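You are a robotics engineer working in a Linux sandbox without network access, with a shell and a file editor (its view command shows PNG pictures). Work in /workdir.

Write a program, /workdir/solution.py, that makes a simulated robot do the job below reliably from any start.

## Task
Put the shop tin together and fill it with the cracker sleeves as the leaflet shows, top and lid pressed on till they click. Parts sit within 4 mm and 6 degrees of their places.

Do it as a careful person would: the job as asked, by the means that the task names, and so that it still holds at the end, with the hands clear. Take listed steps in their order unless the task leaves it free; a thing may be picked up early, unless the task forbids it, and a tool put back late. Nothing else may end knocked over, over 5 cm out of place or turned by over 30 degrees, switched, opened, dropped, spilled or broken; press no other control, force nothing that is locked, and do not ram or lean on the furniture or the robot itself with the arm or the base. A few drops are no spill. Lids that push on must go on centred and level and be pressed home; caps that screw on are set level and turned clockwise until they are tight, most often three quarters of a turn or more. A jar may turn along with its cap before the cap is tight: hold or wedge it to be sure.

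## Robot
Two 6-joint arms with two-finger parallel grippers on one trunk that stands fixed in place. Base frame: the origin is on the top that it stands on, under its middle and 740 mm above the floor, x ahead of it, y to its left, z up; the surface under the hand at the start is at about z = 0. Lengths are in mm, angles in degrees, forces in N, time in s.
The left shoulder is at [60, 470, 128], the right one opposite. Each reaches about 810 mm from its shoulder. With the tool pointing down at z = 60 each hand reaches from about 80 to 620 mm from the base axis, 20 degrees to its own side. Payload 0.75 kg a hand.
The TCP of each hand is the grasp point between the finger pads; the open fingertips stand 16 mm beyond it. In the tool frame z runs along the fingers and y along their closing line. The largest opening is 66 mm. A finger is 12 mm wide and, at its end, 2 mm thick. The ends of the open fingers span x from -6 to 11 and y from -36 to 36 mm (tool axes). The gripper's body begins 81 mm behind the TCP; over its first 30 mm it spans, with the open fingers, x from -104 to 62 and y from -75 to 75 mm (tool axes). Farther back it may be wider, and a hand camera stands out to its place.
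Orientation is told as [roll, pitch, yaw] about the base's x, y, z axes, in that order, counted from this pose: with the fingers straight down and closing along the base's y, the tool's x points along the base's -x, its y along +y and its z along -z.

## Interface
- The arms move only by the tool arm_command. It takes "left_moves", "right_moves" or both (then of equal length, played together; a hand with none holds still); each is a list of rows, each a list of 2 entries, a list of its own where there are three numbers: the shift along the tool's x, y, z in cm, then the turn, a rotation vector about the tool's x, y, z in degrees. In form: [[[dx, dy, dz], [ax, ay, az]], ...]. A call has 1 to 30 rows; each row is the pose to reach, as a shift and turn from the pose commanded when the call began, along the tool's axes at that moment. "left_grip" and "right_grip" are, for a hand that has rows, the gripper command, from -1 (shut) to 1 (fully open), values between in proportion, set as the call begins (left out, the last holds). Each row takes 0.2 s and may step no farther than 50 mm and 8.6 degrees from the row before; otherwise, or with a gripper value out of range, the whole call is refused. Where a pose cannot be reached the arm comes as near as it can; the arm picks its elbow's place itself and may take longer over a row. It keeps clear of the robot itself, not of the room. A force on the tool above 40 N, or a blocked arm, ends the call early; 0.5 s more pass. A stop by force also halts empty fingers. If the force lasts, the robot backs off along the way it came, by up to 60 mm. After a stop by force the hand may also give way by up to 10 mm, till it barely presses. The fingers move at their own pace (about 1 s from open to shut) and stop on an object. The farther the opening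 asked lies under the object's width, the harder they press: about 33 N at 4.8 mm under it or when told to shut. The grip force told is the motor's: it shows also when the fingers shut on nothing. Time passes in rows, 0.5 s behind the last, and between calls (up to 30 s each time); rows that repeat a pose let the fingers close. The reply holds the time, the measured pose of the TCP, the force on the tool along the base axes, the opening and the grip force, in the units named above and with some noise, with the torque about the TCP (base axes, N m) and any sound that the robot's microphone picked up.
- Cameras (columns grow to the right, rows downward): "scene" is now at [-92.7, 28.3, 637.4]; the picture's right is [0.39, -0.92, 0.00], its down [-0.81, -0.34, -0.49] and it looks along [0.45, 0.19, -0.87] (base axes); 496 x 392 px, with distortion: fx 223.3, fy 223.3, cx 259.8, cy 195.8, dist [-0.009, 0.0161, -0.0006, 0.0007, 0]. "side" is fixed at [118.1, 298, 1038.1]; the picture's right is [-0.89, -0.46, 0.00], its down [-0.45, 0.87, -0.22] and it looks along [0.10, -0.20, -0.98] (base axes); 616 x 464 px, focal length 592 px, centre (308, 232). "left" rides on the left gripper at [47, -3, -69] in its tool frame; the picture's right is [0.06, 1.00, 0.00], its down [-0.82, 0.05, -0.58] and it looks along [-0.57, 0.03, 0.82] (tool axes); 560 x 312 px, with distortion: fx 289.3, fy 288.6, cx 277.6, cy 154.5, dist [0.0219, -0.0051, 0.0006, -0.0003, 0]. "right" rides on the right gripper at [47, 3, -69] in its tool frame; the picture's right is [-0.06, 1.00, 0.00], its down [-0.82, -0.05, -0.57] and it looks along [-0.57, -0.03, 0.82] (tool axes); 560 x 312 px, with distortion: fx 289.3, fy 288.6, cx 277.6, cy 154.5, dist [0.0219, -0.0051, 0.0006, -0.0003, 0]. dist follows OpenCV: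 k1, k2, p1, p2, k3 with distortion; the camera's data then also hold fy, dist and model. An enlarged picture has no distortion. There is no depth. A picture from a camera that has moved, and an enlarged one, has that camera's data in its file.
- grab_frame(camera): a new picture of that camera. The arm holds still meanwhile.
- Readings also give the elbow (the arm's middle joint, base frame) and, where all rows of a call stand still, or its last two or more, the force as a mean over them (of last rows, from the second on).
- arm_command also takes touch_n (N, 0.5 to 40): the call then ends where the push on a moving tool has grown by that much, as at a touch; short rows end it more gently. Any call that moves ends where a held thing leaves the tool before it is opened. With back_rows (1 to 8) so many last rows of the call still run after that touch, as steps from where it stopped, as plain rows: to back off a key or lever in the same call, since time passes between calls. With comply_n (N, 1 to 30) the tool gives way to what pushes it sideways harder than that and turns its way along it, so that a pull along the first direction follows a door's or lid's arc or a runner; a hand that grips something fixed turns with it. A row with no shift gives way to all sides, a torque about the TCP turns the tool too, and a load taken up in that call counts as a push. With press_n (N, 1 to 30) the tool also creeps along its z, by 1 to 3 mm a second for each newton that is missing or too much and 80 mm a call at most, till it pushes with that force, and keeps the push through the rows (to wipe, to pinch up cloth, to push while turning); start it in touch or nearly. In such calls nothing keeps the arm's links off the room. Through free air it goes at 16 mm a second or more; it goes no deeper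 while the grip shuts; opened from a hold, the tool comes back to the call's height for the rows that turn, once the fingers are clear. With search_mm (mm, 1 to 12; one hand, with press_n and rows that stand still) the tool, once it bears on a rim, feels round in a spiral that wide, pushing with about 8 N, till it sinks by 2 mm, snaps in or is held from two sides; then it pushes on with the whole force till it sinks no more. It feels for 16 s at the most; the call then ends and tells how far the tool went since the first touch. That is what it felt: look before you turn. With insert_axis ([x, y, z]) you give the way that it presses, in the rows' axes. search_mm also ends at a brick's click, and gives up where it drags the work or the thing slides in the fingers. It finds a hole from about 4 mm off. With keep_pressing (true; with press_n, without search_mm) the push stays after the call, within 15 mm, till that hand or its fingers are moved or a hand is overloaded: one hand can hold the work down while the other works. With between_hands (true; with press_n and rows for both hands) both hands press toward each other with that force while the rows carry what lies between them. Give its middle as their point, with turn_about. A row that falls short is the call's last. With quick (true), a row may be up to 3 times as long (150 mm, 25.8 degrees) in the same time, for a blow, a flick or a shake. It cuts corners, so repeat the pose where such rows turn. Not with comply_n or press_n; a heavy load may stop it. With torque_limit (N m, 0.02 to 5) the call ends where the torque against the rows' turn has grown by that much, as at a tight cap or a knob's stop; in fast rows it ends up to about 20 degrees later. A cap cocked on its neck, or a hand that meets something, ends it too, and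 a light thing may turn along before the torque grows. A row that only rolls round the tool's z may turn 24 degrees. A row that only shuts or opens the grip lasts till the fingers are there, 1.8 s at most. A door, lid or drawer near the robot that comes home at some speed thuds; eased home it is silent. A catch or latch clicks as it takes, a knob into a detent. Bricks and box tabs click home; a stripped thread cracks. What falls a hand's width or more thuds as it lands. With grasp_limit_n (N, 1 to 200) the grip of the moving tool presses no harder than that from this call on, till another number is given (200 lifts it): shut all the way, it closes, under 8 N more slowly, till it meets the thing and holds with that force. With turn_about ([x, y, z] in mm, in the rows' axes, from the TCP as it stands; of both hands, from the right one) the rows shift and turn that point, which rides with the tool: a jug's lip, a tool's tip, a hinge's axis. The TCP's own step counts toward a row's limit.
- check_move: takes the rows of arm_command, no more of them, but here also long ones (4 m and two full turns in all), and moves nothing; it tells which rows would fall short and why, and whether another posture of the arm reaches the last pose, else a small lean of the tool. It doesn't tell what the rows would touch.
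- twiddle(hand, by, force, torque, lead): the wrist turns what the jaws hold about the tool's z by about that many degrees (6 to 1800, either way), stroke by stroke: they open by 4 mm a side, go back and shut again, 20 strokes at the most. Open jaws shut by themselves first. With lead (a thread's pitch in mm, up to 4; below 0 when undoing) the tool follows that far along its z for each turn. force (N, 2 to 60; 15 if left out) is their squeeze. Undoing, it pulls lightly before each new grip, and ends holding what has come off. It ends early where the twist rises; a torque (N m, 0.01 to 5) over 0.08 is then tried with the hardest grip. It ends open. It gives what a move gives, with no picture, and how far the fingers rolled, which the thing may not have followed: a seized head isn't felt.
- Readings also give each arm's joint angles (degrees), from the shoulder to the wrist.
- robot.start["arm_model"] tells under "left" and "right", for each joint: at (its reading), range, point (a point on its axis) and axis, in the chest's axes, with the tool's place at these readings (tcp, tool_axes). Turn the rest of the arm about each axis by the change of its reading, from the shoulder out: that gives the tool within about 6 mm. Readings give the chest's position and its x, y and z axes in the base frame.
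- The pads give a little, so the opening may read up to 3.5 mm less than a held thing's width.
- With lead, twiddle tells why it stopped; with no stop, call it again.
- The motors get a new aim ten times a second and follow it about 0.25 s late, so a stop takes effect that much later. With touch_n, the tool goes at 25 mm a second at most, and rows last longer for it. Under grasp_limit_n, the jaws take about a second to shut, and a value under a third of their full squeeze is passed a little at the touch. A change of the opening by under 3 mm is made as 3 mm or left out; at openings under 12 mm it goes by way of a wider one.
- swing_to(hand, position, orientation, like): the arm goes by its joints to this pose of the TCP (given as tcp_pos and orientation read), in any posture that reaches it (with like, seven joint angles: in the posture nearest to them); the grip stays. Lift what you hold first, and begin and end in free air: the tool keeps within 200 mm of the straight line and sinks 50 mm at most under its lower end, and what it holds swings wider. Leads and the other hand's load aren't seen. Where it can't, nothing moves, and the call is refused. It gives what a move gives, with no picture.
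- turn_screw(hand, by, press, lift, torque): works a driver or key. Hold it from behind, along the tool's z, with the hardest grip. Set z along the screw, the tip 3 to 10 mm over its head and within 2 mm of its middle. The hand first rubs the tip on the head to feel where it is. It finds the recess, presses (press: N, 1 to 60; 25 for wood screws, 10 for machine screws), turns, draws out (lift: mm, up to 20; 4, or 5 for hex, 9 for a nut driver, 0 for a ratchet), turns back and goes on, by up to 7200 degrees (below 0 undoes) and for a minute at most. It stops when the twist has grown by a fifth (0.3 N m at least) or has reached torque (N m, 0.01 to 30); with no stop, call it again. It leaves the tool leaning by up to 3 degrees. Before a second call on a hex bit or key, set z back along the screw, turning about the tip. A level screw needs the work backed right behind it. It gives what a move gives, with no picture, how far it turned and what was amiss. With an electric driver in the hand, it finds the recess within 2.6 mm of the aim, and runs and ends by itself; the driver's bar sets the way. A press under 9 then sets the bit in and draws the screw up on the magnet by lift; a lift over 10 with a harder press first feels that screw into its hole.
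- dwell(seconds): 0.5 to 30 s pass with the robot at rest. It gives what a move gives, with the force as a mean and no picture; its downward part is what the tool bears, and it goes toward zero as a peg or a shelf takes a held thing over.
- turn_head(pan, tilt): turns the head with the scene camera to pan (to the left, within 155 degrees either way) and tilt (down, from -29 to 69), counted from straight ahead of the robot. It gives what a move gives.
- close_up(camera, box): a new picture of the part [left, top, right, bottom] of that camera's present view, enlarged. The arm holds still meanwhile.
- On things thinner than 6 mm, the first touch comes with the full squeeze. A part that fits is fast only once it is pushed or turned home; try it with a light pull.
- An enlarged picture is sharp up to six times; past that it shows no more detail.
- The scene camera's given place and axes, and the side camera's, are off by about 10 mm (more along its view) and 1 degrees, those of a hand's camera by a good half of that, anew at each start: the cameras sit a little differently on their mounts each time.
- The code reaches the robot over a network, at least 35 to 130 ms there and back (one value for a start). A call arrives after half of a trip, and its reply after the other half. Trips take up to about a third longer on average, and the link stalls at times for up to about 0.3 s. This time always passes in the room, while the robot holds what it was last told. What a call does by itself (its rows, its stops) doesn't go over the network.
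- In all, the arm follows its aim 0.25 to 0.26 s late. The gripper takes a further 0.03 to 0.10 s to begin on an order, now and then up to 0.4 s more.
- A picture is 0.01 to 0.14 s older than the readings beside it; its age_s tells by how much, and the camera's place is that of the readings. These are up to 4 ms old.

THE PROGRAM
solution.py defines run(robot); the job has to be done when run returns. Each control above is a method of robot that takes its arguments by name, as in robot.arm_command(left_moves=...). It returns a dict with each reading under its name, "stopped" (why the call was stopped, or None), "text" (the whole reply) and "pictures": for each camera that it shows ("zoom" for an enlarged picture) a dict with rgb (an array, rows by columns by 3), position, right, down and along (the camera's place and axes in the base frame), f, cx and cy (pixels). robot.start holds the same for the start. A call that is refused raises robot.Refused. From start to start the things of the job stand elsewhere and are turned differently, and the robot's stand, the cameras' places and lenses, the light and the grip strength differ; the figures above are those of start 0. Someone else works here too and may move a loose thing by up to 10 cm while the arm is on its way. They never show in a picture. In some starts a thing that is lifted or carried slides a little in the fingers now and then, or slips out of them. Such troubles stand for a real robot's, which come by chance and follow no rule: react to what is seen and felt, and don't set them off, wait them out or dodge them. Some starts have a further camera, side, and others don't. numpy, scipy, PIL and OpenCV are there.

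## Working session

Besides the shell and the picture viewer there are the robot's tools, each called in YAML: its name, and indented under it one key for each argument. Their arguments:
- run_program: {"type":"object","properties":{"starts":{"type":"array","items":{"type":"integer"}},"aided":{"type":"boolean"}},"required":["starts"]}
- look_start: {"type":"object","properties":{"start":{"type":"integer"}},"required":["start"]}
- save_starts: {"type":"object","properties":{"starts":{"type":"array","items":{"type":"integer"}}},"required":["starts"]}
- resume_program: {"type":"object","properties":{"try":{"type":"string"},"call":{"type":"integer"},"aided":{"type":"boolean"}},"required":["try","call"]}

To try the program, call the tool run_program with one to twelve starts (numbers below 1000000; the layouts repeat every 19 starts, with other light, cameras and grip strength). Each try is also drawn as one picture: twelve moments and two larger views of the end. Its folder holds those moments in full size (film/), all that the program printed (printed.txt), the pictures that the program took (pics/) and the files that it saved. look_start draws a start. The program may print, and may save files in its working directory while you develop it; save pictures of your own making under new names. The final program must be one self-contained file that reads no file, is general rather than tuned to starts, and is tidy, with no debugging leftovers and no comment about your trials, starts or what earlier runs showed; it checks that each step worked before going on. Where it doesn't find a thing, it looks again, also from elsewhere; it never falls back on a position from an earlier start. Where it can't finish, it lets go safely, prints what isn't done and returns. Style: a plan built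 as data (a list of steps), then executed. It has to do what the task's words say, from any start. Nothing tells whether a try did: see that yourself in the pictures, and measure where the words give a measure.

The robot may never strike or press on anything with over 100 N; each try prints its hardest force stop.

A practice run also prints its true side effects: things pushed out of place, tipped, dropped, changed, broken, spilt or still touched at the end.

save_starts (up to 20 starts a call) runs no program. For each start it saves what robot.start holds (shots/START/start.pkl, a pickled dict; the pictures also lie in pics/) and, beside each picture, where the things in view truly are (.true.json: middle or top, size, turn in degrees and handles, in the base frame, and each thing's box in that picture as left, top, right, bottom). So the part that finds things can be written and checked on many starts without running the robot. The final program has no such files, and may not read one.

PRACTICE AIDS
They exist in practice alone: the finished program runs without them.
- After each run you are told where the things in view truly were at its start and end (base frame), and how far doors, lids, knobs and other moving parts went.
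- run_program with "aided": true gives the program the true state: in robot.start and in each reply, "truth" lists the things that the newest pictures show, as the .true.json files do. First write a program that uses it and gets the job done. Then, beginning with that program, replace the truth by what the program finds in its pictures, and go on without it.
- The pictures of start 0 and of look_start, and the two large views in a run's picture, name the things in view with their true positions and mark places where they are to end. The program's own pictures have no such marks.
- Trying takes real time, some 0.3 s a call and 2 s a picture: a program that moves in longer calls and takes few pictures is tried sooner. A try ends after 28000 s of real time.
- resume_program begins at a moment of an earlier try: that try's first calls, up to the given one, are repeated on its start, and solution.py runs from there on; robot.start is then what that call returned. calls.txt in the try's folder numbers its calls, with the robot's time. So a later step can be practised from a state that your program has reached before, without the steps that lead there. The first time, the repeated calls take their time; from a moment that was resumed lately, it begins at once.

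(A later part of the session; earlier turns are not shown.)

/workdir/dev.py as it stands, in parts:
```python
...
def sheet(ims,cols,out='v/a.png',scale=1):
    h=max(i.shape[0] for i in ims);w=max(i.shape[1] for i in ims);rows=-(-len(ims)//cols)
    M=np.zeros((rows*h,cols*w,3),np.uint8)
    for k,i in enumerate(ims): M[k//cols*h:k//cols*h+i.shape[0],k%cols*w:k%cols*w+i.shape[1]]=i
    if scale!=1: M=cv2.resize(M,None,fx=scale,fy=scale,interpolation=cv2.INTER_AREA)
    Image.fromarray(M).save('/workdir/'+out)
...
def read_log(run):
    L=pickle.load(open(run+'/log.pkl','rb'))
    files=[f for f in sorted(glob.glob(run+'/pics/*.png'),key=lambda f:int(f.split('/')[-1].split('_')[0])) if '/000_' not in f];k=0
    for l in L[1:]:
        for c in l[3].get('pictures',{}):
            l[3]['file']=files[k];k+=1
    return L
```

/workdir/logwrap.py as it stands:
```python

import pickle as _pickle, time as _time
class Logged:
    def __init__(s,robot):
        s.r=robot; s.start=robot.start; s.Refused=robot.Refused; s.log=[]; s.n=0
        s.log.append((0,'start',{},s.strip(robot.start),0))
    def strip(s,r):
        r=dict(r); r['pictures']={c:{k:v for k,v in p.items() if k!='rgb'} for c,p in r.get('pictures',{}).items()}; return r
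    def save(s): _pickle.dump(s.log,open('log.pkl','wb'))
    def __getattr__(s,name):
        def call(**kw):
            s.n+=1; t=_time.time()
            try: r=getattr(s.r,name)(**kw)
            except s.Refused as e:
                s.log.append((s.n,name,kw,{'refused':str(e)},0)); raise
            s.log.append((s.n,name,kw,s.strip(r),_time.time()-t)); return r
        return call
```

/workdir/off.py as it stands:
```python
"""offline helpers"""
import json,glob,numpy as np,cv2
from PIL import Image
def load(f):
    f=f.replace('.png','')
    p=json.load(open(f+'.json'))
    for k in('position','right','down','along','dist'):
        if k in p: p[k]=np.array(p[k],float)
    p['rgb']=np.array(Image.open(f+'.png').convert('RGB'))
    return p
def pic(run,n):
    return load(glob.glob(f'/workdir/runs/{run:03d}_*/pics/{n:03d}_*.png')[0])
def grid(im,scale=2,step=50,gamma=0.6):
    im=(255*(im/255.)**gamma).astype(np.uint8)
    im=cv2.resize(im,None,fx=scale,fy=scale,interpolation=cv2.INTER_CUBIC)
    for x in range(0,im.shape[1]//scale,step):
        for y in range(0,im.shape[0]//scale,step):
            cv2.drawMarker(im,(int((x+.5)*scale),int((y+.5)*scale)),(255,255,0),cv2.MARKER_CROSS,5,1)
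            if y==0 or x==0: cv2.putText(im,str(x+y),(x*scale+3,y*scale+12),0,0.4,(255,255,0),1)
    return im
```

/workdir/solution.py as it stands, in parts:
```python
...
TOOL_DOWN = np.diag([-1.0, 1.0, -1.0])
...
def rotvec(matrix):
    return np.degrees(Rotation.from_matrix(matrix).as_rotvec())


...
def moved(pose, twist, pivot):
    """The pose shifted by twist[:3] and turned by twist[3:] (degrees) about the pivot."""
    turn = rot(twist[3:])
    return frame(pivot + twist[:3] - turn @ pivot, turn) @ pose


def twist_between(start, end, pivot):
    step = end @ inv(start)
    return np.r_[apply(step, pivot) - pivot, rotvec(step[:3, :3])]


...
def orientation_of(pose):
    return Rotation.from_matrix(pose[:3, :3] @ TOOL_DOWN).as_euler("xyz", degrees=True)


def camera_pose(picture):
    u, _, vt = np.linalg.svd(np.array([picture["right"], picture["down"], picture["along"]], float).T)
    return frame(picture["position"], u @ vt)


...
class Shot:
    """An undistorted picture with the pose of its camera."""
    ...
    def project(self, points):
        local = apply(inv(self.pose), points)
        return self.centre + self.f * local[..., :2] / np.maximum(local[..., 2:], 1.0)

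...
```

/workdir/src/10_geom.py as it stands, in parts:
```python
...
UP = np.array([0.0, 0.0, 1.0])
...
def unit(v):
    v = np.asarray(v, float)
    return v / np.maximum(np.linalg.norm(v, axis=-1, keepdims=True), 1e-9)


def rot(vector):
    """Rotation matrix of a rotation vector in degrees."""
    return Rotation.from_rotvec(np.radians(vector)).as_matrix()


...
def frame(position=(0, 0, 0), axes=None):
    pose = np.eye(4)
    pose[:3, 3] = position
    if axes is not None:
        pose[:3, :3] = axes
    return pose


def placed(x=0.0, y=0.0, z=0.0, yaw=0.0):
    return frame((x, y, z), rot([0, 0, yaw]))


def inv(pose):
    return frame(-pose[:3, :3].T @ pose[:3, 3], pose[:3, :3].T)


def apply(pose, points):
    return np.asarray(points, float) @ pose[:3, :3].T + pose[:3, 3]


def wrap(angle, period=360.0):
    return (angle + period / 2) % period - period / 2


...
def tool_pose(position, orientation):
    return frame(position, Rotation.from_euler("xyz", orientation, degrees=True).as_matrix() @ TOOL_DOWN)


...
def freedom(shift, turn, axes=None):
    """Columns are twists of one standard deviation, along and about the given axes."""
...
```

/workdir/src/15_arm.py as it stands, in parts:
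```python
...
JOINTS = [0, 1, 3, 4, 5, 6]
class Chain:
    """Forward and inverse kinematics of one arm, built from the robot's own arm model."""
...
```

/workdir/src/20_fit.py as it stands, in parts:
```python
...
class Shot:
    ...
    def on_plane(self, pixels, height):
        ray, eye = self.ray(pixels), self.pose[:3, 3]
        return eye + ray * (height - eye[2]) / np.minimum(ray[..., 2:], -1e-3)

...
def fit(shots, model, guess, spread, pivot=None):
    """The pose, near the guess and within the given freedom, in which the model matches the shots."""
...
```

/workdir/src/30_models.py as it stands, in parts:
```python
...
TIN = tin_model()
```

View /workdir/v/a.png

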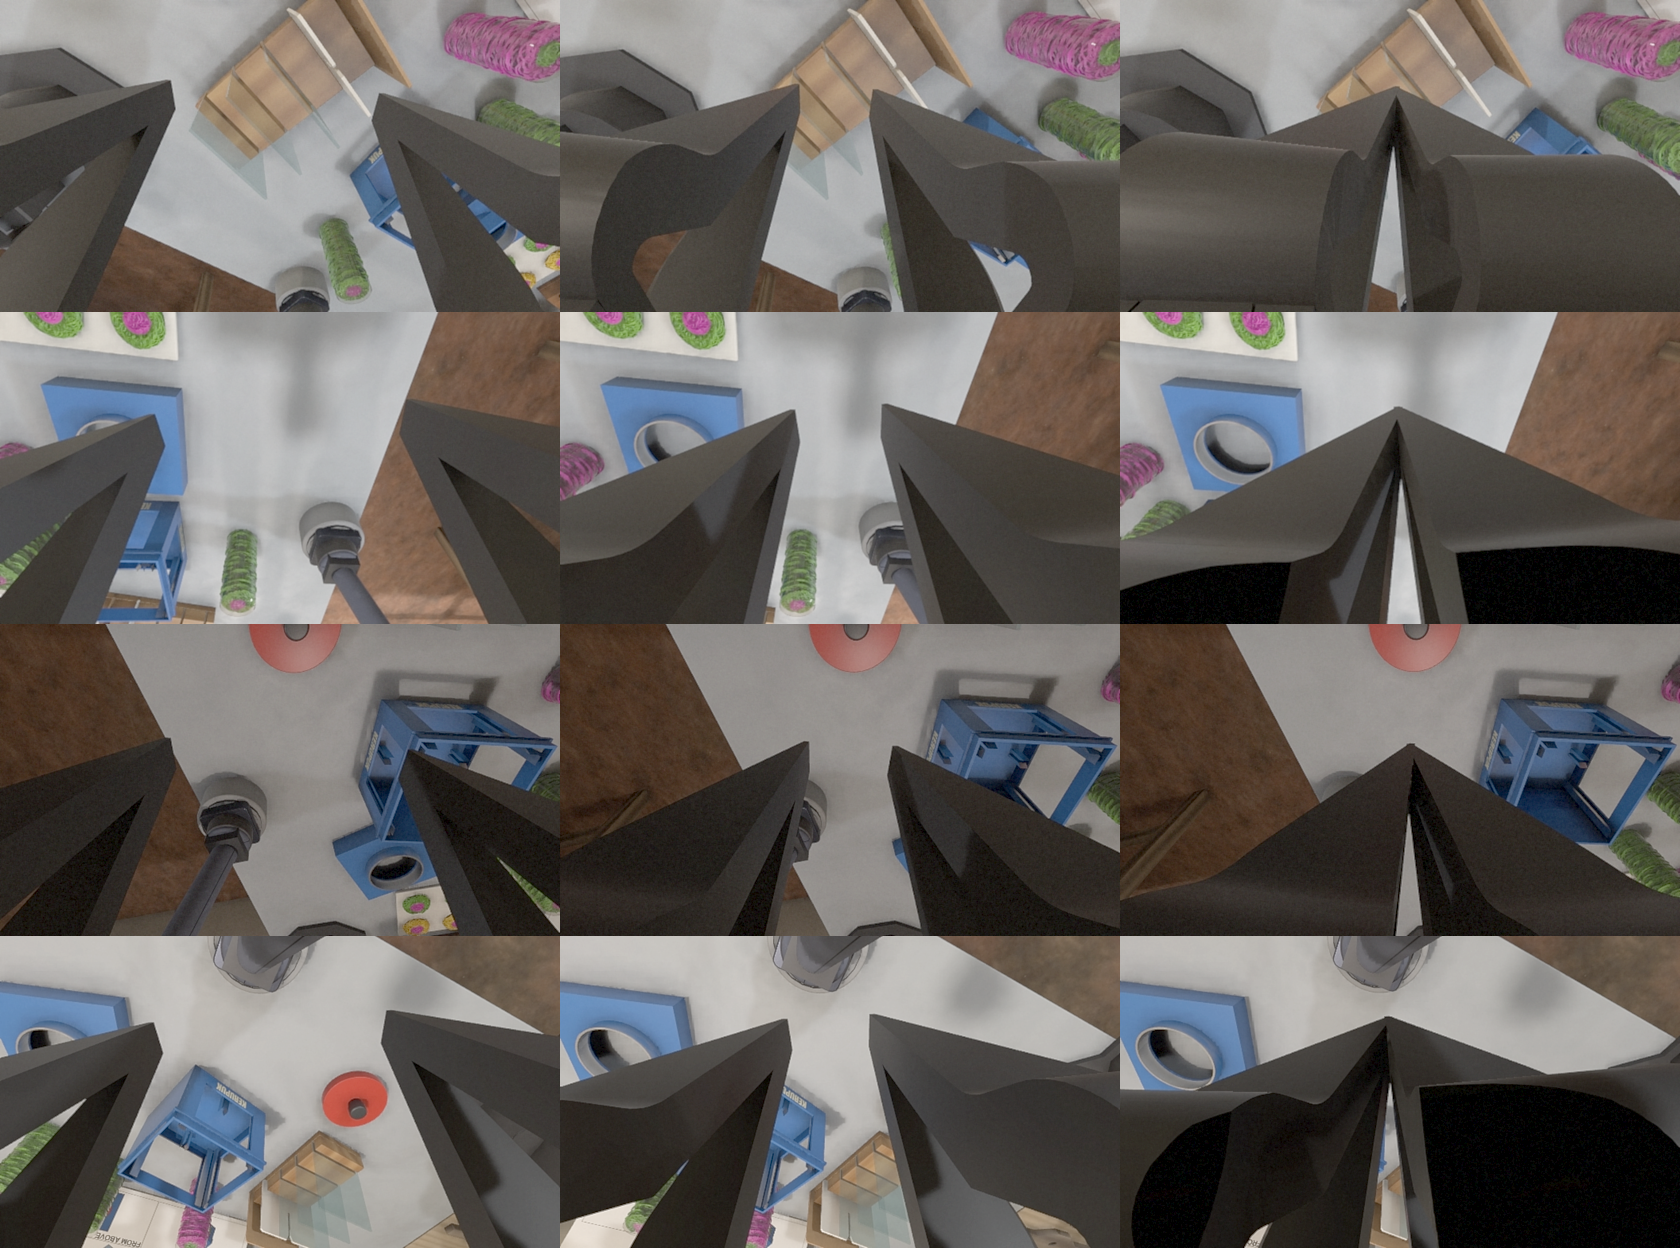

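View /workdir/v/b.png

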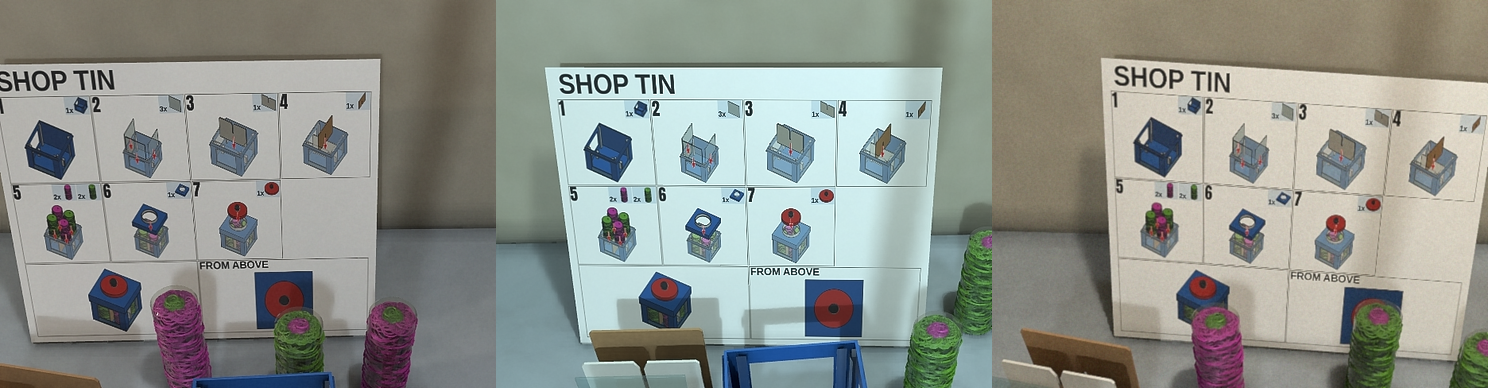

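```bash
cd /workdir; cat >> src/15_arm.py <<'E'
    def inverse(self, poses):
        """Elbow-up joint angles for a stack of tool poses, and each one's margin to the limits (degrees)."""
        poses = np.asarray(poses).reshape(-1, 4, 4)
        shoulder, elbow, wrist = self.points[[1, 2, 4]]
        upper, fore = np.linalg.norm(elbow - shoulder), np.linalg.norm(wrist - elbow)
        ahead = unit((wrist - shoulder) * [1, 1, 0])
        sense = np.sign(self.axes[1] @ np.cross(ahead, UP))
        steps = poses @ inv(self.tool)
        to = steps[:, :3, :3] @ wrist + steps[:, :3, 3] - shoulder
        span = np.linalg.norm(to, axis=1)
        bend = np.arccos(np.clip((span ** 2 - upper ** 2 - fore ** 2) / (2 * upper * fore), -1, 1))
        rise = np.arcsin(to[:, 2] / span) + np.arctan2(fore * np.sin(bend), upper + fore * np.cos(bend))
        rise0, slope0 = (np.arctan2(v[2], v @ ahead) for v in (elbow - shoulder, wrist - elbow))
        turns = np.zeros((len(poses), 6))
        turns[:, 0] = signed_angle(ahead, to, self.axes[0])
        turns[:, 1] = sense * (rise - rise0)
        turns[:, 2] = sense * (rise - bend - slope0) - turns[:, 1]
        about = lambda joint: Rotation.from_rotvec(turns[:, joint, None] * self.axes[joint])
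        rest = (about(0) * about(1) * about(2)).inv() * Rotation.from_matrix(steps[:, :3, :3])
        roll, pitch, spin = self.axes[3:]
        aimed = rest.apply(spin)
        turns[:, 3] = signed_angle(spin, aimed, roll)
        turns[:, 4] = signed_angle(spin, about(3).inv().apply(aimed), pitch)
        turns[:, 5] = signed_angle(pitch, ((about(3) * about(4)).inv() * rest).apply(pitch), spin)
        angles = wrap(self.zero + np.degrees(turns))
        margin = np.minimum(angles - self.low, self.high - angles).min(1)
        margin = np.minimum.reduce([margin, (upper + fore - span) / 2.5 - 2, angles[:, 4] - 15, 110 - abs(angles[:, 3])])
        return angles, margin


def signed_angle(start, end, axis):
    """The turn about the axis (radians) that takes the one direction toward the other."""
    along = (np.asarray(start) @ axis) * (np.asarray(end) @ axis)
    return np.arctan2(np.cross(start, end) @ axis, (start * end).sum(-1) - along)

E
cat > t6.py <<'E'
from dev import *
np.set_printoptions(linewidth=200,suppress=True,precision=2)
L=read_log('runs/005_start0');s=L[0][3]
for h in('left','right'):
    ch=Chain(s['arm_model'][h],frame(s['chest position'],np.array(s['chest axes']).T))
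    cmd=tool_pose(s[h+'_tcp_pos'],s[h+'_orientation']);k=0
    for n,name,kw,r,dt in L:
        if name=='arm_command' and h+'_moves' in kw:
            rows=kw[h+'_moves'];P=[cmd@frame(np.array(a)*10,rot(b)) for a,b in rows];cmd=P[-1]
            T=tool_pose(r[h+'_tcp_pos'],r[h+'_orientation']);q=np.array(r[h+'_joint angles'])[JOINTS]
            qs,m=ch.inverse([T,cmd,P[max(-len(P),-5)]])
            if 'out of reach' in r['text']: print('oor',m);cmd=T;continue
            k+=1
            if k<9: print(h,'ik',abs(qs[0]-q).max().round(2),m[1].round(0),'err',T[:3,3]-cmd[:3,3],'dq',qs[0]-qs[1],'dir',qs[1]-qs[2])
E
python3 t6.py
```

```text
left ik 0.11 19.0 err [1.2 0.9 0.7] dq [-1.12  0.03 -0.15  0.69 -0.18 -0.72] dir [-9.28 -2.87  0.47  0.04  2.32 -9.25]
left ik 0.15 39.0 err [-0.54  0.38  3.86] dq [-0.31 -0.74 -0.1   0.36  0.   -0.07] dir [ 0.97  1.74  0.11  0.11 -1.72 -5.7 ]
left ik 0.13 3.0 err [1.   1.98 1.65] dq [-0.25 -0.29  0.19  0.03 -0.06  0.47] dir [  0.84   7.41 -13.48   0.04   5.81  -5.79]
left ik 0.08 36.0 err [ 1.19 -1.86  0.08] dq [ 0.16  0.58 -0.51 -0.08  0.18  0.12] dir [-0.25 -3.59  3.64  0.37  0.01  6.51]
left ik 0.07 7.0 err [0.29 2.01 0.25] dq [ 0.09 -0.44  0.65 -0.51 -0.11 -0.16] dir [  1.43   7.06 -12.31   0.44   5.3    8.88]
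left ik 0.04 16.0 err [-2.88  0.25  0.24] dq [ 0.01 -0.22  0.29  0.36  0.42  0.37] dir [-2.1   0.91 -1.13 -0.29 -0.44 -8.83]
left ik 0.04 7.0 err [0.1  1.85 1.19] dq [-0.17 -0.47  0.55  0.05 -0.21 -0.32] dir [ 1.17  0.74 -1.32 -0.03  0.15  7.82]
oor [ -1.64 -17.15 -15.47]
left ik 0.06 34.0 err [ 0.6  -2.39 -7.22] dq [0.11 0.93 0.05 0.29 0.04 0.4 ] dir [-1.91 -0.66  1.13  0.18 -1.1  -8.66]
oor [ -1.88 -24.78 -14.25]
oor [ -1.39 -34.16 -27.38]
oor [-1.9  -3.12 -0.36]
right ik 0.12 19.0 err [ 2.9 -1.9 -0.8] dq [-1.56  0.34 -0.05  0.72 -0.4  -1.16] dir [-9.09 -3.05  0.94  0.03  2.06 -9.08]
oor [ -1.64 -20.91 -13.54]
right ik 0.08 26.0 err [  5.25   3.4  -10.04] dq [-0.28  1.51  0.12  0.54 -0.67 -0.65] dir [-4.21 -3.56  3.22 -0.12 -0.43 -1.85]
oor [ -1.42 -20.99 -11.72]
right ik 0.08 28.0 err [ 0.61 -0.47 -5.22] dq [-0.05  1.16 -0.48 -0.1   1.17 -0.65] dir [ 1.47 -0.75  1.7   0.46 -1.2   8.13]
right ik 0.09 40.0 err [-0.75 -3.74  1.79] dq [ 0.15 -0.1  -0.34  0.04  1.34 -0.61] dir [ 5.64 -5.18  4.39 -1.53 -0.38  3.18]
right ik 0.08 26.0 err [-1.58 -3.08  5.15] dq [-0.5  -0.41 -0.62  0.35  1.02 -0.99] dir [ -3.94   3.04  -3.98  -1.     1.32 -10.78]
right ik 0.1 29.0 err [ 1.3  -2.48  3.06] dq [-0.09  0.2  -0.74 -0.41  1.35 -0.73] dir [ 7.97 -1.47  1.93  0.54 -1.18 12.48]
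right ik 0.1 31.0 err [-3.71 -2.75  4.38] dq [-0.07 -0.48 -0.36  0.41  1.25 -0.46] dir [-3.26  4.24 -4.34 -0.93 -0.15 -4.34]
oor [-1.57 -9.67 -4.55]
right ik 0.09 37.0 err [-1.07  3.1  -4.56] dq [ 0.37  0.92  0.02 -0.16 -0.41  0.89] dir [ 2.05 -4.73  4.4  -0.36  0.29 -4.63]
oor [ -1.91 -17.89 -16.01]
oor [ -1.47 -37.28 -32.72]
oor [ 0.49 -1.03 -1.26]
```

```bash
cd /workdir; cat > ex.py <<'E'
def rows_between(a,b,mm=35,deg=7):
    d=inv(a)@b; rv=rotvec(d[:3,:3]); n=int(max(np.linalg.norm(d[:3,3])/mm,np.linalg.norm(rv)/deg)+1)
    return [[list(d[:3,3]*k/n/10),list(rv*k/n)] for k in range(1,n+1)]
def run(robot):
    robot=Logged(robot)
    try: go(robot)
    finally: robot.save()
def go(robot):
    np.set_printoptions(linewidth=200,suppress=True,precision=2)
    s=robot.start; cmd={}; last={}
    for h in('left','right'): cmd[h]=tool_pose(s[h+'_tcp_pos'],s[h+'_orientation'])
    rd=lambda r,h: tool_pose(r[h+'_tcp_pos'],r[h+'_orientation'])
    def move(h,P,grip=None,hold=0,**k):
        rows=rows_between(cmd[h],P,**k); rows+=[rows[-1]]*hold
        kw={h+'_moves':rows}
        if grip is not None: kw[h+'_grip']=grip
        r=robot.arm_command(**kw); cmd[h]=P
        if r['stopped'] or 'reach' in r['text']: raise Exception(r['text'])
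        last[h]=rd(r,h); return r
    err=lambda P,h='left': twist_between(P,last[h],P[:3,3])
    move('right',tool_pose([230,-440,300],[0,0,0]))
    h='left'
    A=frame([300,60,290],rot([0,0,-90])@rot([0,-30,0])@TOOL_DOWN)
    move(h,A); print('settle',err(A))
    for k in range(5): last[h]=rd(robot.dwell(seconds=.5),h); print('  ',err(A))
    for d in([0,0,0],[2,0,0],[2,-1,0],[1,-1,0],[1,1,-10]):
        B=frame(d)@A; print('target',d)
        for k in range(4):
            e=-err(B); move(h,moved(cmd[h],e,cmd[h][:3,3]),hold=2); print('  ',err(B))
    print('down')
    for k in range(9):
        B=frame([0,0,-10])@B; move(h,frame([0,0,-10])@cmd[h],mm=5); print('  ',err(B))
    robot.turn_head(pan=15,tilt=50)
    p=robot.grab_frame(camera='scene')['pictures']['scene'];sh=Shot(p,camera_pose(p),[1,1,1])
    c=np.array([230,100,320.]);los=unit(c-p['position']);z=unit(np.cross(los,UP))
    for x,g in((np.cross(z,los),1),(np.cross(z,los),-1),(-los,-1),(-los,1)):
        P=frame(c,np.c_[x,np.cross(z,x),z])
        robot.swing_to(hand=h,position=list(c),orientation=list(orientation_of(P)));cmd[h]=P
        move(h,P,g,hold=8)
        q=sh.project([c-70*z])[0];robot.close_up(camera='scene',box=[int(v) for v in(*(q-[60,55]),*(q+[60,55]))])
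E
cat src/[0-8]*.py logwrap.py ex.py > solution.py
```

```text
(no output)
```

run_program:
  starts: [0]

```text
start 0: the program ran to its end; ended at 67 s after 50 calls; force stops 0; side effects: none; picture: runs/006_start0/film.png
truly, at the start (base frame, mm): blue shop tin middle [310.0, 41.0, 58.0], turned -87.0 degrees; clear pane middle [215.0, 301.0, 74.0], turned -102.0 degrees; clear pane middle [260.0, 292.0, 74.0], turned -102.0 degrees; clear pane middle [304.0, 283.0, 74.0], turned -102.0 degrees; white divider middle [345.0, 274.0, 62.0], turned -102.0 degrees; brown divider middle [390.0, 265.0, 62.0], turned -102.0 degrees; green cracker sleeve middle [143.0, 47.0, 63.0], turned -95.0 degrees; green cracker sleeve middle [438.0, 9.0, 63.0], turned 122.0 degrees; pink cracker sleeve middle [472.0, 139.0, 63.0], turned -81.0 degrees; pink cracker sleeve middle [451.0, -89.0, 63.0], turned -82.0 degrees; blue tin top middle [303.0, -140.0, 26.0], turned 1.0 degrees; red tin lid middle [355.0, 440.0, 20.0], turned -2.0 degrees; slotted block middle [301.0, 283.0, 17.0], turned -102.0 degrees; small green cracker middle [356.0, -285.0, 14.0], turned -20.0 degrees; small green cracker middle [271.0, -285.0, 14.0], turned -90.0 degrees; small green cracker middle [441.0, -285.0, 14.0], turned 50.0 degrees
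truly, at the end (base frame, mm): blue shop tin middle [310.0, 41.0, 58.0], turned -87.0 degrees; clear pane middle [215.0, 301.0, 74.0], turned -102.0 degrees; clear pane middle [260.0, 292.0, 74.0], turned -102.0 degrees; clear pane middle [304.0, 283.0, 74.0], turned -102.0 degrees; white divider middle [345.0, 274.0, 62.0], turned -102.0 degrees; brown divider middle [390.0, 265.0, 62.0], turned -102.0 degrees; green cracker sleeve middle [143.0, 47.0, 63.0], turned -95.0 degrees; green cracker sleeve middle [438.0, 9.0, 63.0], turned 122.0 degrees; pink cracker sleeve middle [472.0, 139.0, 63.0], turned -81.0 degrees; pink cracker sleeve middle [451.0, -89.0, 63.0], turned -82.0 degrees; blue tin top middle [303.0, -140.0, 26.0], turned 1.0 degrees; red tin lid middle [355.0, 440.0, 20.0], turned -2.0 degrees; bamboo post middle [228.0, -508.0, 69.0], turned -90.0 degrees; small yellow cracker middle [271.0, -371.0, 14.0], turned -60.0 degrees; small yellow cracker middle [356.0, -371.0, 14.0], turned 10.0 degrees; post holder middle [228.0, -590.0, 10.0], turned -90.0 degrees
settle [-2.    3.8   0.5   0.4  -0.17  0.2 ]
   [-1.7   3.4   0.9   0.3  -0.17 -0.  ]
   [-1.7   3.1   1.3   0.2  -0.26  0.05]
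   [-1.5   2.9   1.6   0.2  -0.26  0.05]
   [-1.4   2.7   1.7   0.2  -0.35  0.1 ]
   [-1.4   2.6   1.8   0.1  -0.35  0.1 ]
target [0, 0, 0]
   [-0.4  -0.4  -0.4  -0.    0.26  0.05]
   [ 0.3 -0.2 -0.3  0.1  0.   0.1]
   [ 0.5 -0.2 -0.1  0.1  0.   0.1]
   [ 0.   -1.3   0.3  -0.3  -0.09 -0.45]
target [2, 0, 0]
   [-0.4  -0.4  -0.4  -0.1  -0.26 -0.15]
   [-0.9   0.9  -1.1   0.3   0.09  0.15]
   [ 0.3   1.5  -0.3   0.1   0.17  0.1 ]
   [ 1.2   0.2   0.4  -0.    0.09  0.15]
target [2, -1, 0]
   [-0.1   0.5   0.8  -0.1   0.09  0.05]
   [ 0.8 -0.8 -0.1 -0.1 -0.   0.1]
   [ 0.9  -0.9  -0.1  -0.1  -0.09  0.15]
   [ 0.3  -1.2  -0.3  -0.1  -0.17 -0.2 ]
target [1, -1, 0]
   [ 1.   -0.9  -1.4  -0.   -0.09 -0.25]
   [ 0.2  -0.5  -1.7   0.2   0.09 -0.25]
   [-0.4   0.7  -2.2   0.6   0.52  0.2 ]
   [ 0.6  -0.3  -1.8   0.2   0.26  0.35]
target [1, 1, -10]
   [-0.8  -1.8  -1.6   0.1   0.17 -0.2 ]
   [ 0.9   0.2   0.4  -0.1   0.09 -0.15]
   [ 0.1   0.4   0.1   0.2  -0.35 -0.2 ]
   [-0.1   0.4   0.2   0.2  -0.17  0.2 ]
down
   [-0.6   0.9  -0.5   0.3   0.17  0.4 ]
   [0.   0.5  0.6  0.3  0.09 0.45]
   [-0.1   0.3   0.6   0.3   0.09  0.45]
   [-0.4   0.7   0.3   0.2   0.09  0.35]
   [-0.2   0.9   1.4   0.   -0.17  0.4 ]
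   [-0.9   1.4   2.1  -0.1  -0.17  0.4 ]
   [-0.9   1.2   4.5  -0.4  -0.35  0.4 ]
   [-1.6   1.7   5.4  -0.5  -0.43  0.35]
   [-1.5   1.5   9.6  -0.9  -0.77  0.26]
```

```bash
cd /workdir; cat > t7.py <<'E'
from dev import *
np.set_printoptions(linewidth=220,suppress=True,precision=2,sign=' ',floatmode='fixed')
L=read_log('runs/006_start0');s=L[0][3];h='left'
ch=Chain(s['arm_model'][h],frame(s['chest position'],np.array(s['chest axes']).T))
cmd=tool_pose(s[h+'_tcp_pos'],s[h+'_orientation']);q0=None
for n,name,kw,r,dt in L[2:37]:
    if name=='arm_command': a,b=kw[h+'_moves'][-1];cmd=cmd@frame(np.array(a)*10,rot(b))
    qs,m=ch.inverse([tool_pose(r[h+'_tcp_pos'],r[h+'_orientation']),cmd])
    if q0 is None: q0=qs[1];pc,pm=qs[1],qs[0]
    print(n,'dcmd',(qs[1]-pc)[[0,1,2,4]],'dq',(qs[0]-pm)[[0,1,2,4]],'cmd-q',qs[1]-qs[0],r[h+'_force']);pc,pm=qs[1],qs[0]
sheet([grid(load(l[3]['file'])['rgb'],2,gamma=.45) for l in L if l[1]=='close_up'],2,scale=.85)
E
python3 t7.py
```

```text
2 dcmd [ 0.00  0.00  0.00  0.00] dq [ 0.00  0.00  0.00  0.00] cmd-q [-0.10  0.75 -0.76  0.50 -0.12 -0.30] [-6.0, 8.6, -5.5]
3 dcmd [ 0.00  0.00  0.00  0.00] dq [-0.07  0.10 -0.18  0.08] cmd-q [-0.03  0.65 -0.58  0.34 -0.19 -0.05] [-6.8, 7.9, -6.3]
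4 dcmd [ 0.00  0.00  0.00  0.00] dq [ 0.04 -0.04  0.01 -0.12] cmd-q [-0.08  0.68 -0.58  0.37 -0.07 -0.11] [-6.0, 7.1, -5.1]
5 dcmd [ 0.00  0.00  0.00  0.00] dq [-0.01  0.07 -0.15  0.08] cmd-q [-0.07  0.62 -0.43  0.38 -0.15 -0.13] [-4.3, 4.6, -2.4]
6 dcmd [ 0.00  0.00  0.00  0.00] dq [ 0.05  0.00 -0.02 -0.06] cmd-q [-0.12  0.61 -0.41  0.48 -0.09 -0.20] [-2.5, 4.2, -2.1]
7 dcmd [ 0.00  0.00  0.00  0.00] dq [-0.02 -0.04  0.06 -0.10] cmd-q [-0.10  0.65 -0.47  0.40  0.00 -0.16] [-3.3, 3.6, -1.8]
8 dcmd [-0.10  0.65 -0.48  0.01] dq [-0.10  0.74 -0.51  0.08] cmd-q [-0.10  0.56 -0.44  0.24 -0.07 -0.27] [-5.5, 7.8, -5.7]
9 dcmd [-0.00 -0.09  0.04 -0.08] dq [ 0.03  0.00 -0.06 -0.04] cmd-q [-0.13  0.47 -0.34  0.35 -0.11 -0.42] [-7.3, 9.3, -6.6]
10 dcmd [-0.03 -0.09  0.10 -0.04] dq [-0.02  0.03 -0.08  0.05] cmd-q [-0.14  0.34 -0.16  0.47 -0.21 -0.56] [-2.4, 3.8, -2.9]
11 dcmd [-0.01 -0.13  0.18 -0.10] dq [-0.03 -0.00  0.06 -0.23] cmd-q [-0.11  0.21 -0.03  0.14 -0.07 -0.02] [3.4, -6.5, 6.2]
12 dcmd [-0.20  0.13 -0.22  0.28] dq [-0.09  0.01  0.06 -0.07] cmd-q [-0.22  0.33 -0.30  0.23  0.28  0.17] [2.7, -3.4, 3.7]
13 dcmd [-0.11  0.12 -0.27  0.35] dq [-0.01 -0.01  0.02  0.41] cmd-q [-0.33  0.47 -0.59  0.45  0.22 -0.10] [-8.5, 7.5, -7.5]
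14 dcmd [-0.10  0.13 -0.29 -0.05] dq [-0.29  0.01 -0.11  0.08] cmd-q [-0.14  0.59 -0.77  0.35  0.09 -0.07] [-7.5, 7.9, -5.6]
15 dcmd [ 0.18  0.12 -0.18 -0.14] dq [ 0.03  0.25 -0.43  0.03] cmd-q [ 0.01  0.45 -0.52  0.30 -0.07 -0.14] [-7.8, 9.7, -7.5]
16 dcmd [ 0.24  0.03  0.04 -0.14] dq [ 0.16 -0.07  0.05 -0.08] cmd-q [ 0.09  0.56 -0.54  0.17 -0.13 -0.15] [-6.5, 8.7, -5.4]
17 dcmd [ 0.08  0.10 -0.02 -0.06] dq [ 0.05  0.26 -0.17 -0.16] cmd-q [ 0.12  0.40 -0.39  0.14 -0.03 -0.20] [-1.6, 3.9, -0.7]
18 dcmd [ 0.03 -0.15  0.15  0.10] dq [ 0.04 -0.02  0.02 -0.08] cmd-q [ 0.11  0.27 -0.26  0.20  0.15 -0.31] [0.8, -0.8, 1.3]
19 dcmd [-0.01 -0.14  0.13  0.18] dq [ 0.06  0.01  0.02  0.01] cmd-q [ 0.04  0.12 -0.15  0.19  0.32 -0.09] [-0.5, 0.8, 0.2]
20 dcmd [ 0.05 -0.28  0.28  0.09] dq [-0.01 -0.02  0.21 -0.03] cmd-q [ 0.10 -0.14 -0.08  0.12  0.45  0.29] [4.1, -5.1, 4.9]
21 dcmd [ 0.05 -0.25  0.07  0.13] dq [ 0.05 -0.00 -0.01  0.24] cmd-q [ 0.10 -0.39 -0.01  0.07  0.33  0.53] [3.0, -4.4, 1.6]
22 dcmd [ 0.00 -0.25  0.07 -0.11] dq [ 0.01 -0.00 -0.03  0.44] cmd-q [ 0.10 -0.64  0.10  0.16 -0.22  0.12] [1.1, -0.2, -1.5]
23 dcmd [-0.00 -0.25  0.10 -0.55] dq [-0.01 -0.05  0.12 -0.56] cmd-q [ 0.11 -0.84  0.08  0.23 -0.20 -0.26] [5.7, -7.5, 5.0]
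24 dcmd [-0.17 -0.82  2.73 -1.93] dq [ 0.01 -0.49  2.56 -1.93] cmd-q [-0.08 -1.17  0.24  0.17 -0.21 -0.27] [8.0, -10.8, 6.4]
25 dcmd [-0.18 -0.31  0.13 -0.01] dq [-0.39 -0.21 -0.04  0.14] cmd-q [ 0.13 -1.27  0.41 -0.10 -0.36  0.05] [7.0, -10.2, 3.6]
26 dcmd [ 0.21 -0.10  0.18 -0.16] dq [ 0.30 -0.14  0.14 -0.09] cmd-q [ 0.05 -1.24  0.45  0.23 -0.43  0.20] [6.7, -7.4, 3.8]
27 dcmd [-0.09  0.03  0.05 -0.07] dq [ 0.04 -0.04  0.04 -0.04] cmd-q [-0.08 -1.16  0.46  0.62 -0.46 -0.13] [5.0, -7.2, 2.7]
28 dcmd [ 0.00 -0.22  2.21 -1.88] dq [-0.04 -0.21  2.30 -1.76] cmd-q [-0.04 -1.17  0.37  0.51 -0.58 -0.39] [8.5, -9.9, 7.1]
29 dcmd [ 0.00 -0.15  2.11 -1.85] dq [ 0.01 -0.02  1.73 -1.69] cmd-q [-0.05 -1.31  0.75  0.64 -0.74 -0.54] [8.3, -9.4, 5.7]
30 dcmd [ 0.00 -0.08  2.02 -1.82] dq [ 0.03 -0.04  1.97 -1.83] cmd-q [-0.08 -1.34  0.80  0.67 -0.74 -0.60] [9.2, -10.3, 5.4]
31 dcmd [ 0.00 -0.02  1.93 -1.80] dq [-0.05 -0.12  2.16 -1.95] cmd-q [-0.03 -1.24  0.57  0.54 -0.59 -0.40] [8.4, -10.1, 4.5]
32 dcmd [ 0.00  0.05  1.85 -1.78] dq [ 0.01 -0.14  1.95 -2.02] cmd-q [-0.03 -1.05  0.47  0.62 -0.35 -0.39] [7.7, -9.3, 3.7]
33 dcmd [ 0.00  0.11  1.77 -1.76] dq [ 0.01 -0.08  1.92 -1.81] cmd-q [-0.04 -0.86  0.32  0.57 -0.30 -0.41] [8.6, -9.3, 4.6]
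34 dcmd [ 0.00  0.17  1.69 -1.75] dq [-0.00 -0.02  1.58 -1.79] cmd-q [-0.04 -0.67  0.44  0.53 -0.26 -0.41] [6.4, -6.8, 5.5]
35 dcmd [ 0.00  0.23  1.62 -1.73] dq [ 0.03  0.00  1.78 -1.79] cmd-q [-0.07 -0.44  0.28  0.53 -0.20 -0.38] [5.7, -6.6, 4.1]
36 dcmd [ 0.00  0.29  1.55 -1.72] dq [-0.00 -0.05  1.32 -1.65] cmd-q [-0.07 -0.10  0.51  0.54 -0.27 -0.32] [3.5, -5.9, 4.6]
```

View /workdir/v/a.png

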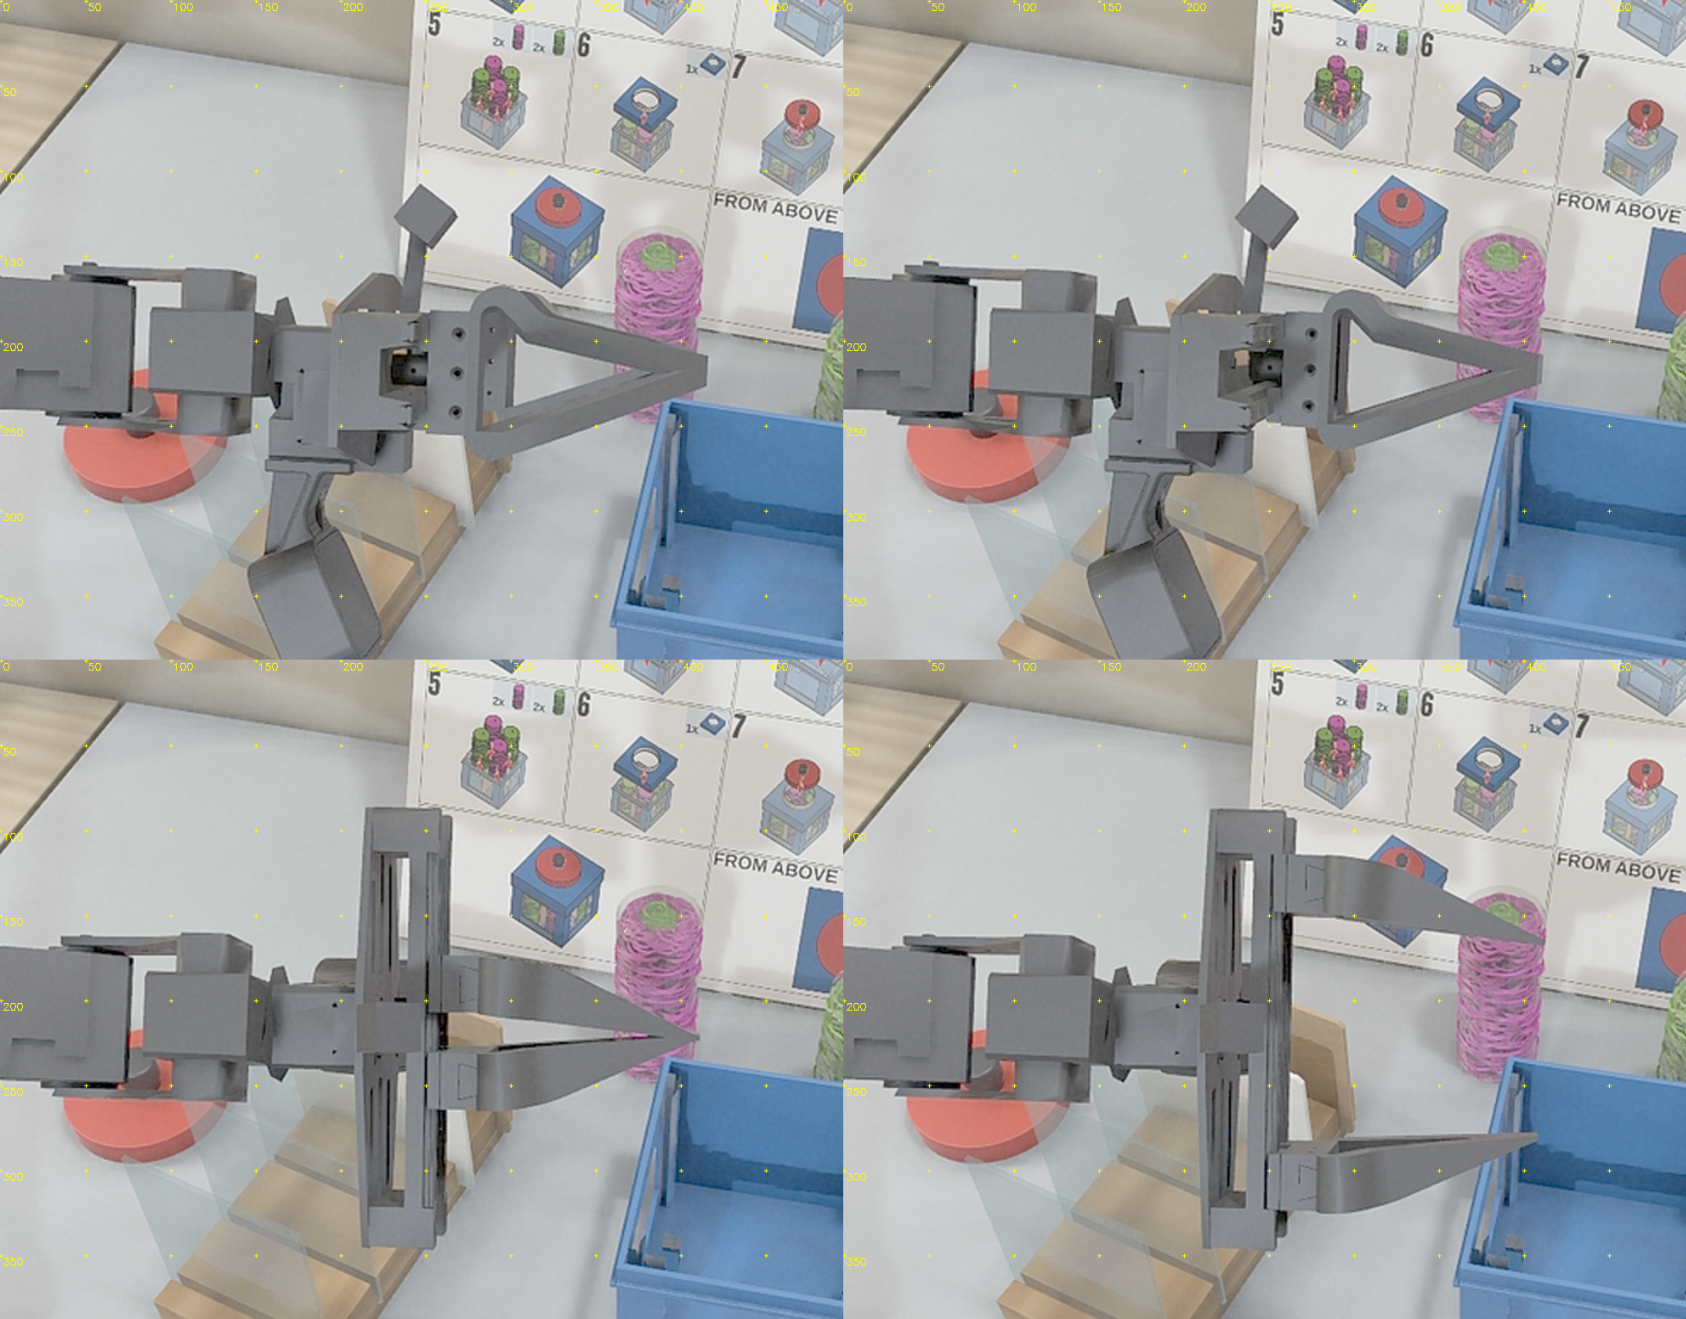

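```bash
cd /workdir
cat > g4.py <<'E'
from dev import *
np.set_printoptions(linewidth=220,suppress=True,precision=1)
G=placed(310,41,0,-87)
p=pic(3,10);s=Shot(p,camera_pose(p),[1,1,1]);F=fit([s],TIN,G,freedom(10,1.2),pivot=s.pose[:3,3]);C=G@inv(F.pose)
print(twist_between(s.pose,C@s.pose,s.pose[:3,3]),F.score)
def S(n): p=pic(3,n);return Shot(p,C@camera_pose(p),[1,1,1])
def P(s,X,Y,o,z,T): return apply(inv(T),s.on_plane([(X-o[0])/1.6-.2,(Y-o[1])/1.6-.2],z))
s=S(12);T=placed(303,-140,0,1);o=(0,620)
print('skirt foot',P(s,215,1127,o,0,T),P(s,618,1117,o,0,T))
for z in(33,35,37): print(z,[P(s,*q,o,z,T) for q in((186,743),(546,735),(634,1075),(219,1084))])
print('collar',[P(s,*q,o,51,T) for q in((280,862),(524,890),(386,770),(418,981),(286,862),(518,890))],P(s,416,1007,o,35,T))
s=S(13);T=placed(355,440,0,0);o=(793,620)
for z in(14,18):
    q=np.array([P(s,*q,o,z,T) for q in((1054,990),(1150,1077),(1290,811),(1397,900),(1130,880),(1310,1020))]);print('lid',z,np.linalg.norm(q[:,:2],axis=1))
q=np.array([P(s,*q,o,0,T) for q in((1180,1105),(1411,935),(1340,1043))]);print(np.linalg.norm(q[:,:2],axis=1))
q=np.array([P(s,*q,o,40,T) for q in((1152,910),(1215,864),(1248,890),(1185,930))]);print(q)
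s=S(11);T=placed(301,283,0,-102);o=(793,0)
print('block',[P(s,*q,o,34,T) for q in((960,493),(1187,542),(977,461),(1205,506),(988,452),(1216,497),(1044,360),(1263,399),(1045,352),(1098,272),(1308,306),(1133,193),(1342,224))])
print(P(s,1207,573,o,0,T),P(s,992,529,o,0,T))
print('panes',[P(s,*q,o,136,T) for q in((881,316),(1143,368),(948,214),(1196,255),(1012,122),(1249,160))])
print('white',[P(s,*q,o,112,T) for q in((1073,81),(1180,96),(1210,101),(1315,117))],'brown',[P(s,*q,o,112,T) for q in((1125,4),(1358,40))])
E
python3 g4.py
```

```text
[-13.4   3.9   8.4   0.1   0.1  -0.7] 0.6836167431772908
skirt foot [-70.1  71.7   0. ] [-71.  -72.9   0. ]
33 [array([72.7, 70.9, 33. ]), array([ 72. , -72.6,  33. ]), array([-71.5, -71.2,  33. ]), array([-70.2,  72.6,  33. ])]
35 [array([71.3, 71.2, 35. ]), array([ 70.6, -71.9,  35. ]), array([-72.4, -70.5,  35. ]), array([-71.2,  72.8,  35. ])]
37 [array([69.9, 71.4, 37. ]), array([ 69.2, -71.2,  37. ]), array([-73.4, -69.8,  37. ]), array([-72.2,  73.1,  37. ])]
collar [array([ 5.9, 43.6, 51. ]), array([ -8.5, -43.2,  51. ]), array([45. , -1.8, 51. ]), array([-43.4,   1.5,  51. ]), array([ 5.9, 41.4, 51. ]), array([ -8.5, -41. ,  51. ])] [-44.6   0.1  35. ]
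lid 14 [50.2 48.7 48.3 48.8 46.1 46.3]
lid 18 [48.5 50.9 45.5 50.4 42.3 49.7]
[49.8 48.6 48.8]
[[ -7.1  10.4  40. ]
 [  9.4  -2.   40. ]
 [ -0.3 -15.8  40. ]
 [-14.4  -2.5  40. ]]
block [array([ -48.9, -107.6,   34. ]), array([  51.6, -108.1,   34. ]), array([-49.7, -93.9,  34. ]), array([ 51.8, -93.2,  34. ]), array([-47.4, -89.5,  34. ]), array([ 54.5, -88.8,  34. ]), array([-46.8, -46.9,  34. ]), array([ 54.6, -45.3,  34. ]), array([-48.4, -43.4,  34. ]), array([-46. ,  -2.4,  34. ]), array([54.9, -0.1, 34. ]), array([-51.4,  39.8,  34. ]), array([52.5, 42.9, 34. ])]
[  49.7 -107.3    0. ] [ -48.2 -107.9    0. ]
panes [array([-51.8, -85.6, 136. ]), array([ 54.4, -86.1, 136. ]), array([-53. , -40.5, 136. ]), array([ 51.3, -38.7, 136. ]), array([-52.7,   4.9, 136. ]), array([ 51.7,   6.2, 136. ])]
white [array([-56.7,  44.8, 112. ]), array([ -6.5,  46.3, 112. ]), array([  7.7,  46.3, 112. ]), array([ 56.2,  47.1, 112. ])] brown [array([-56.5,  90.3, 112. ]), array([ 57.4,  91. , 112. ])]
```

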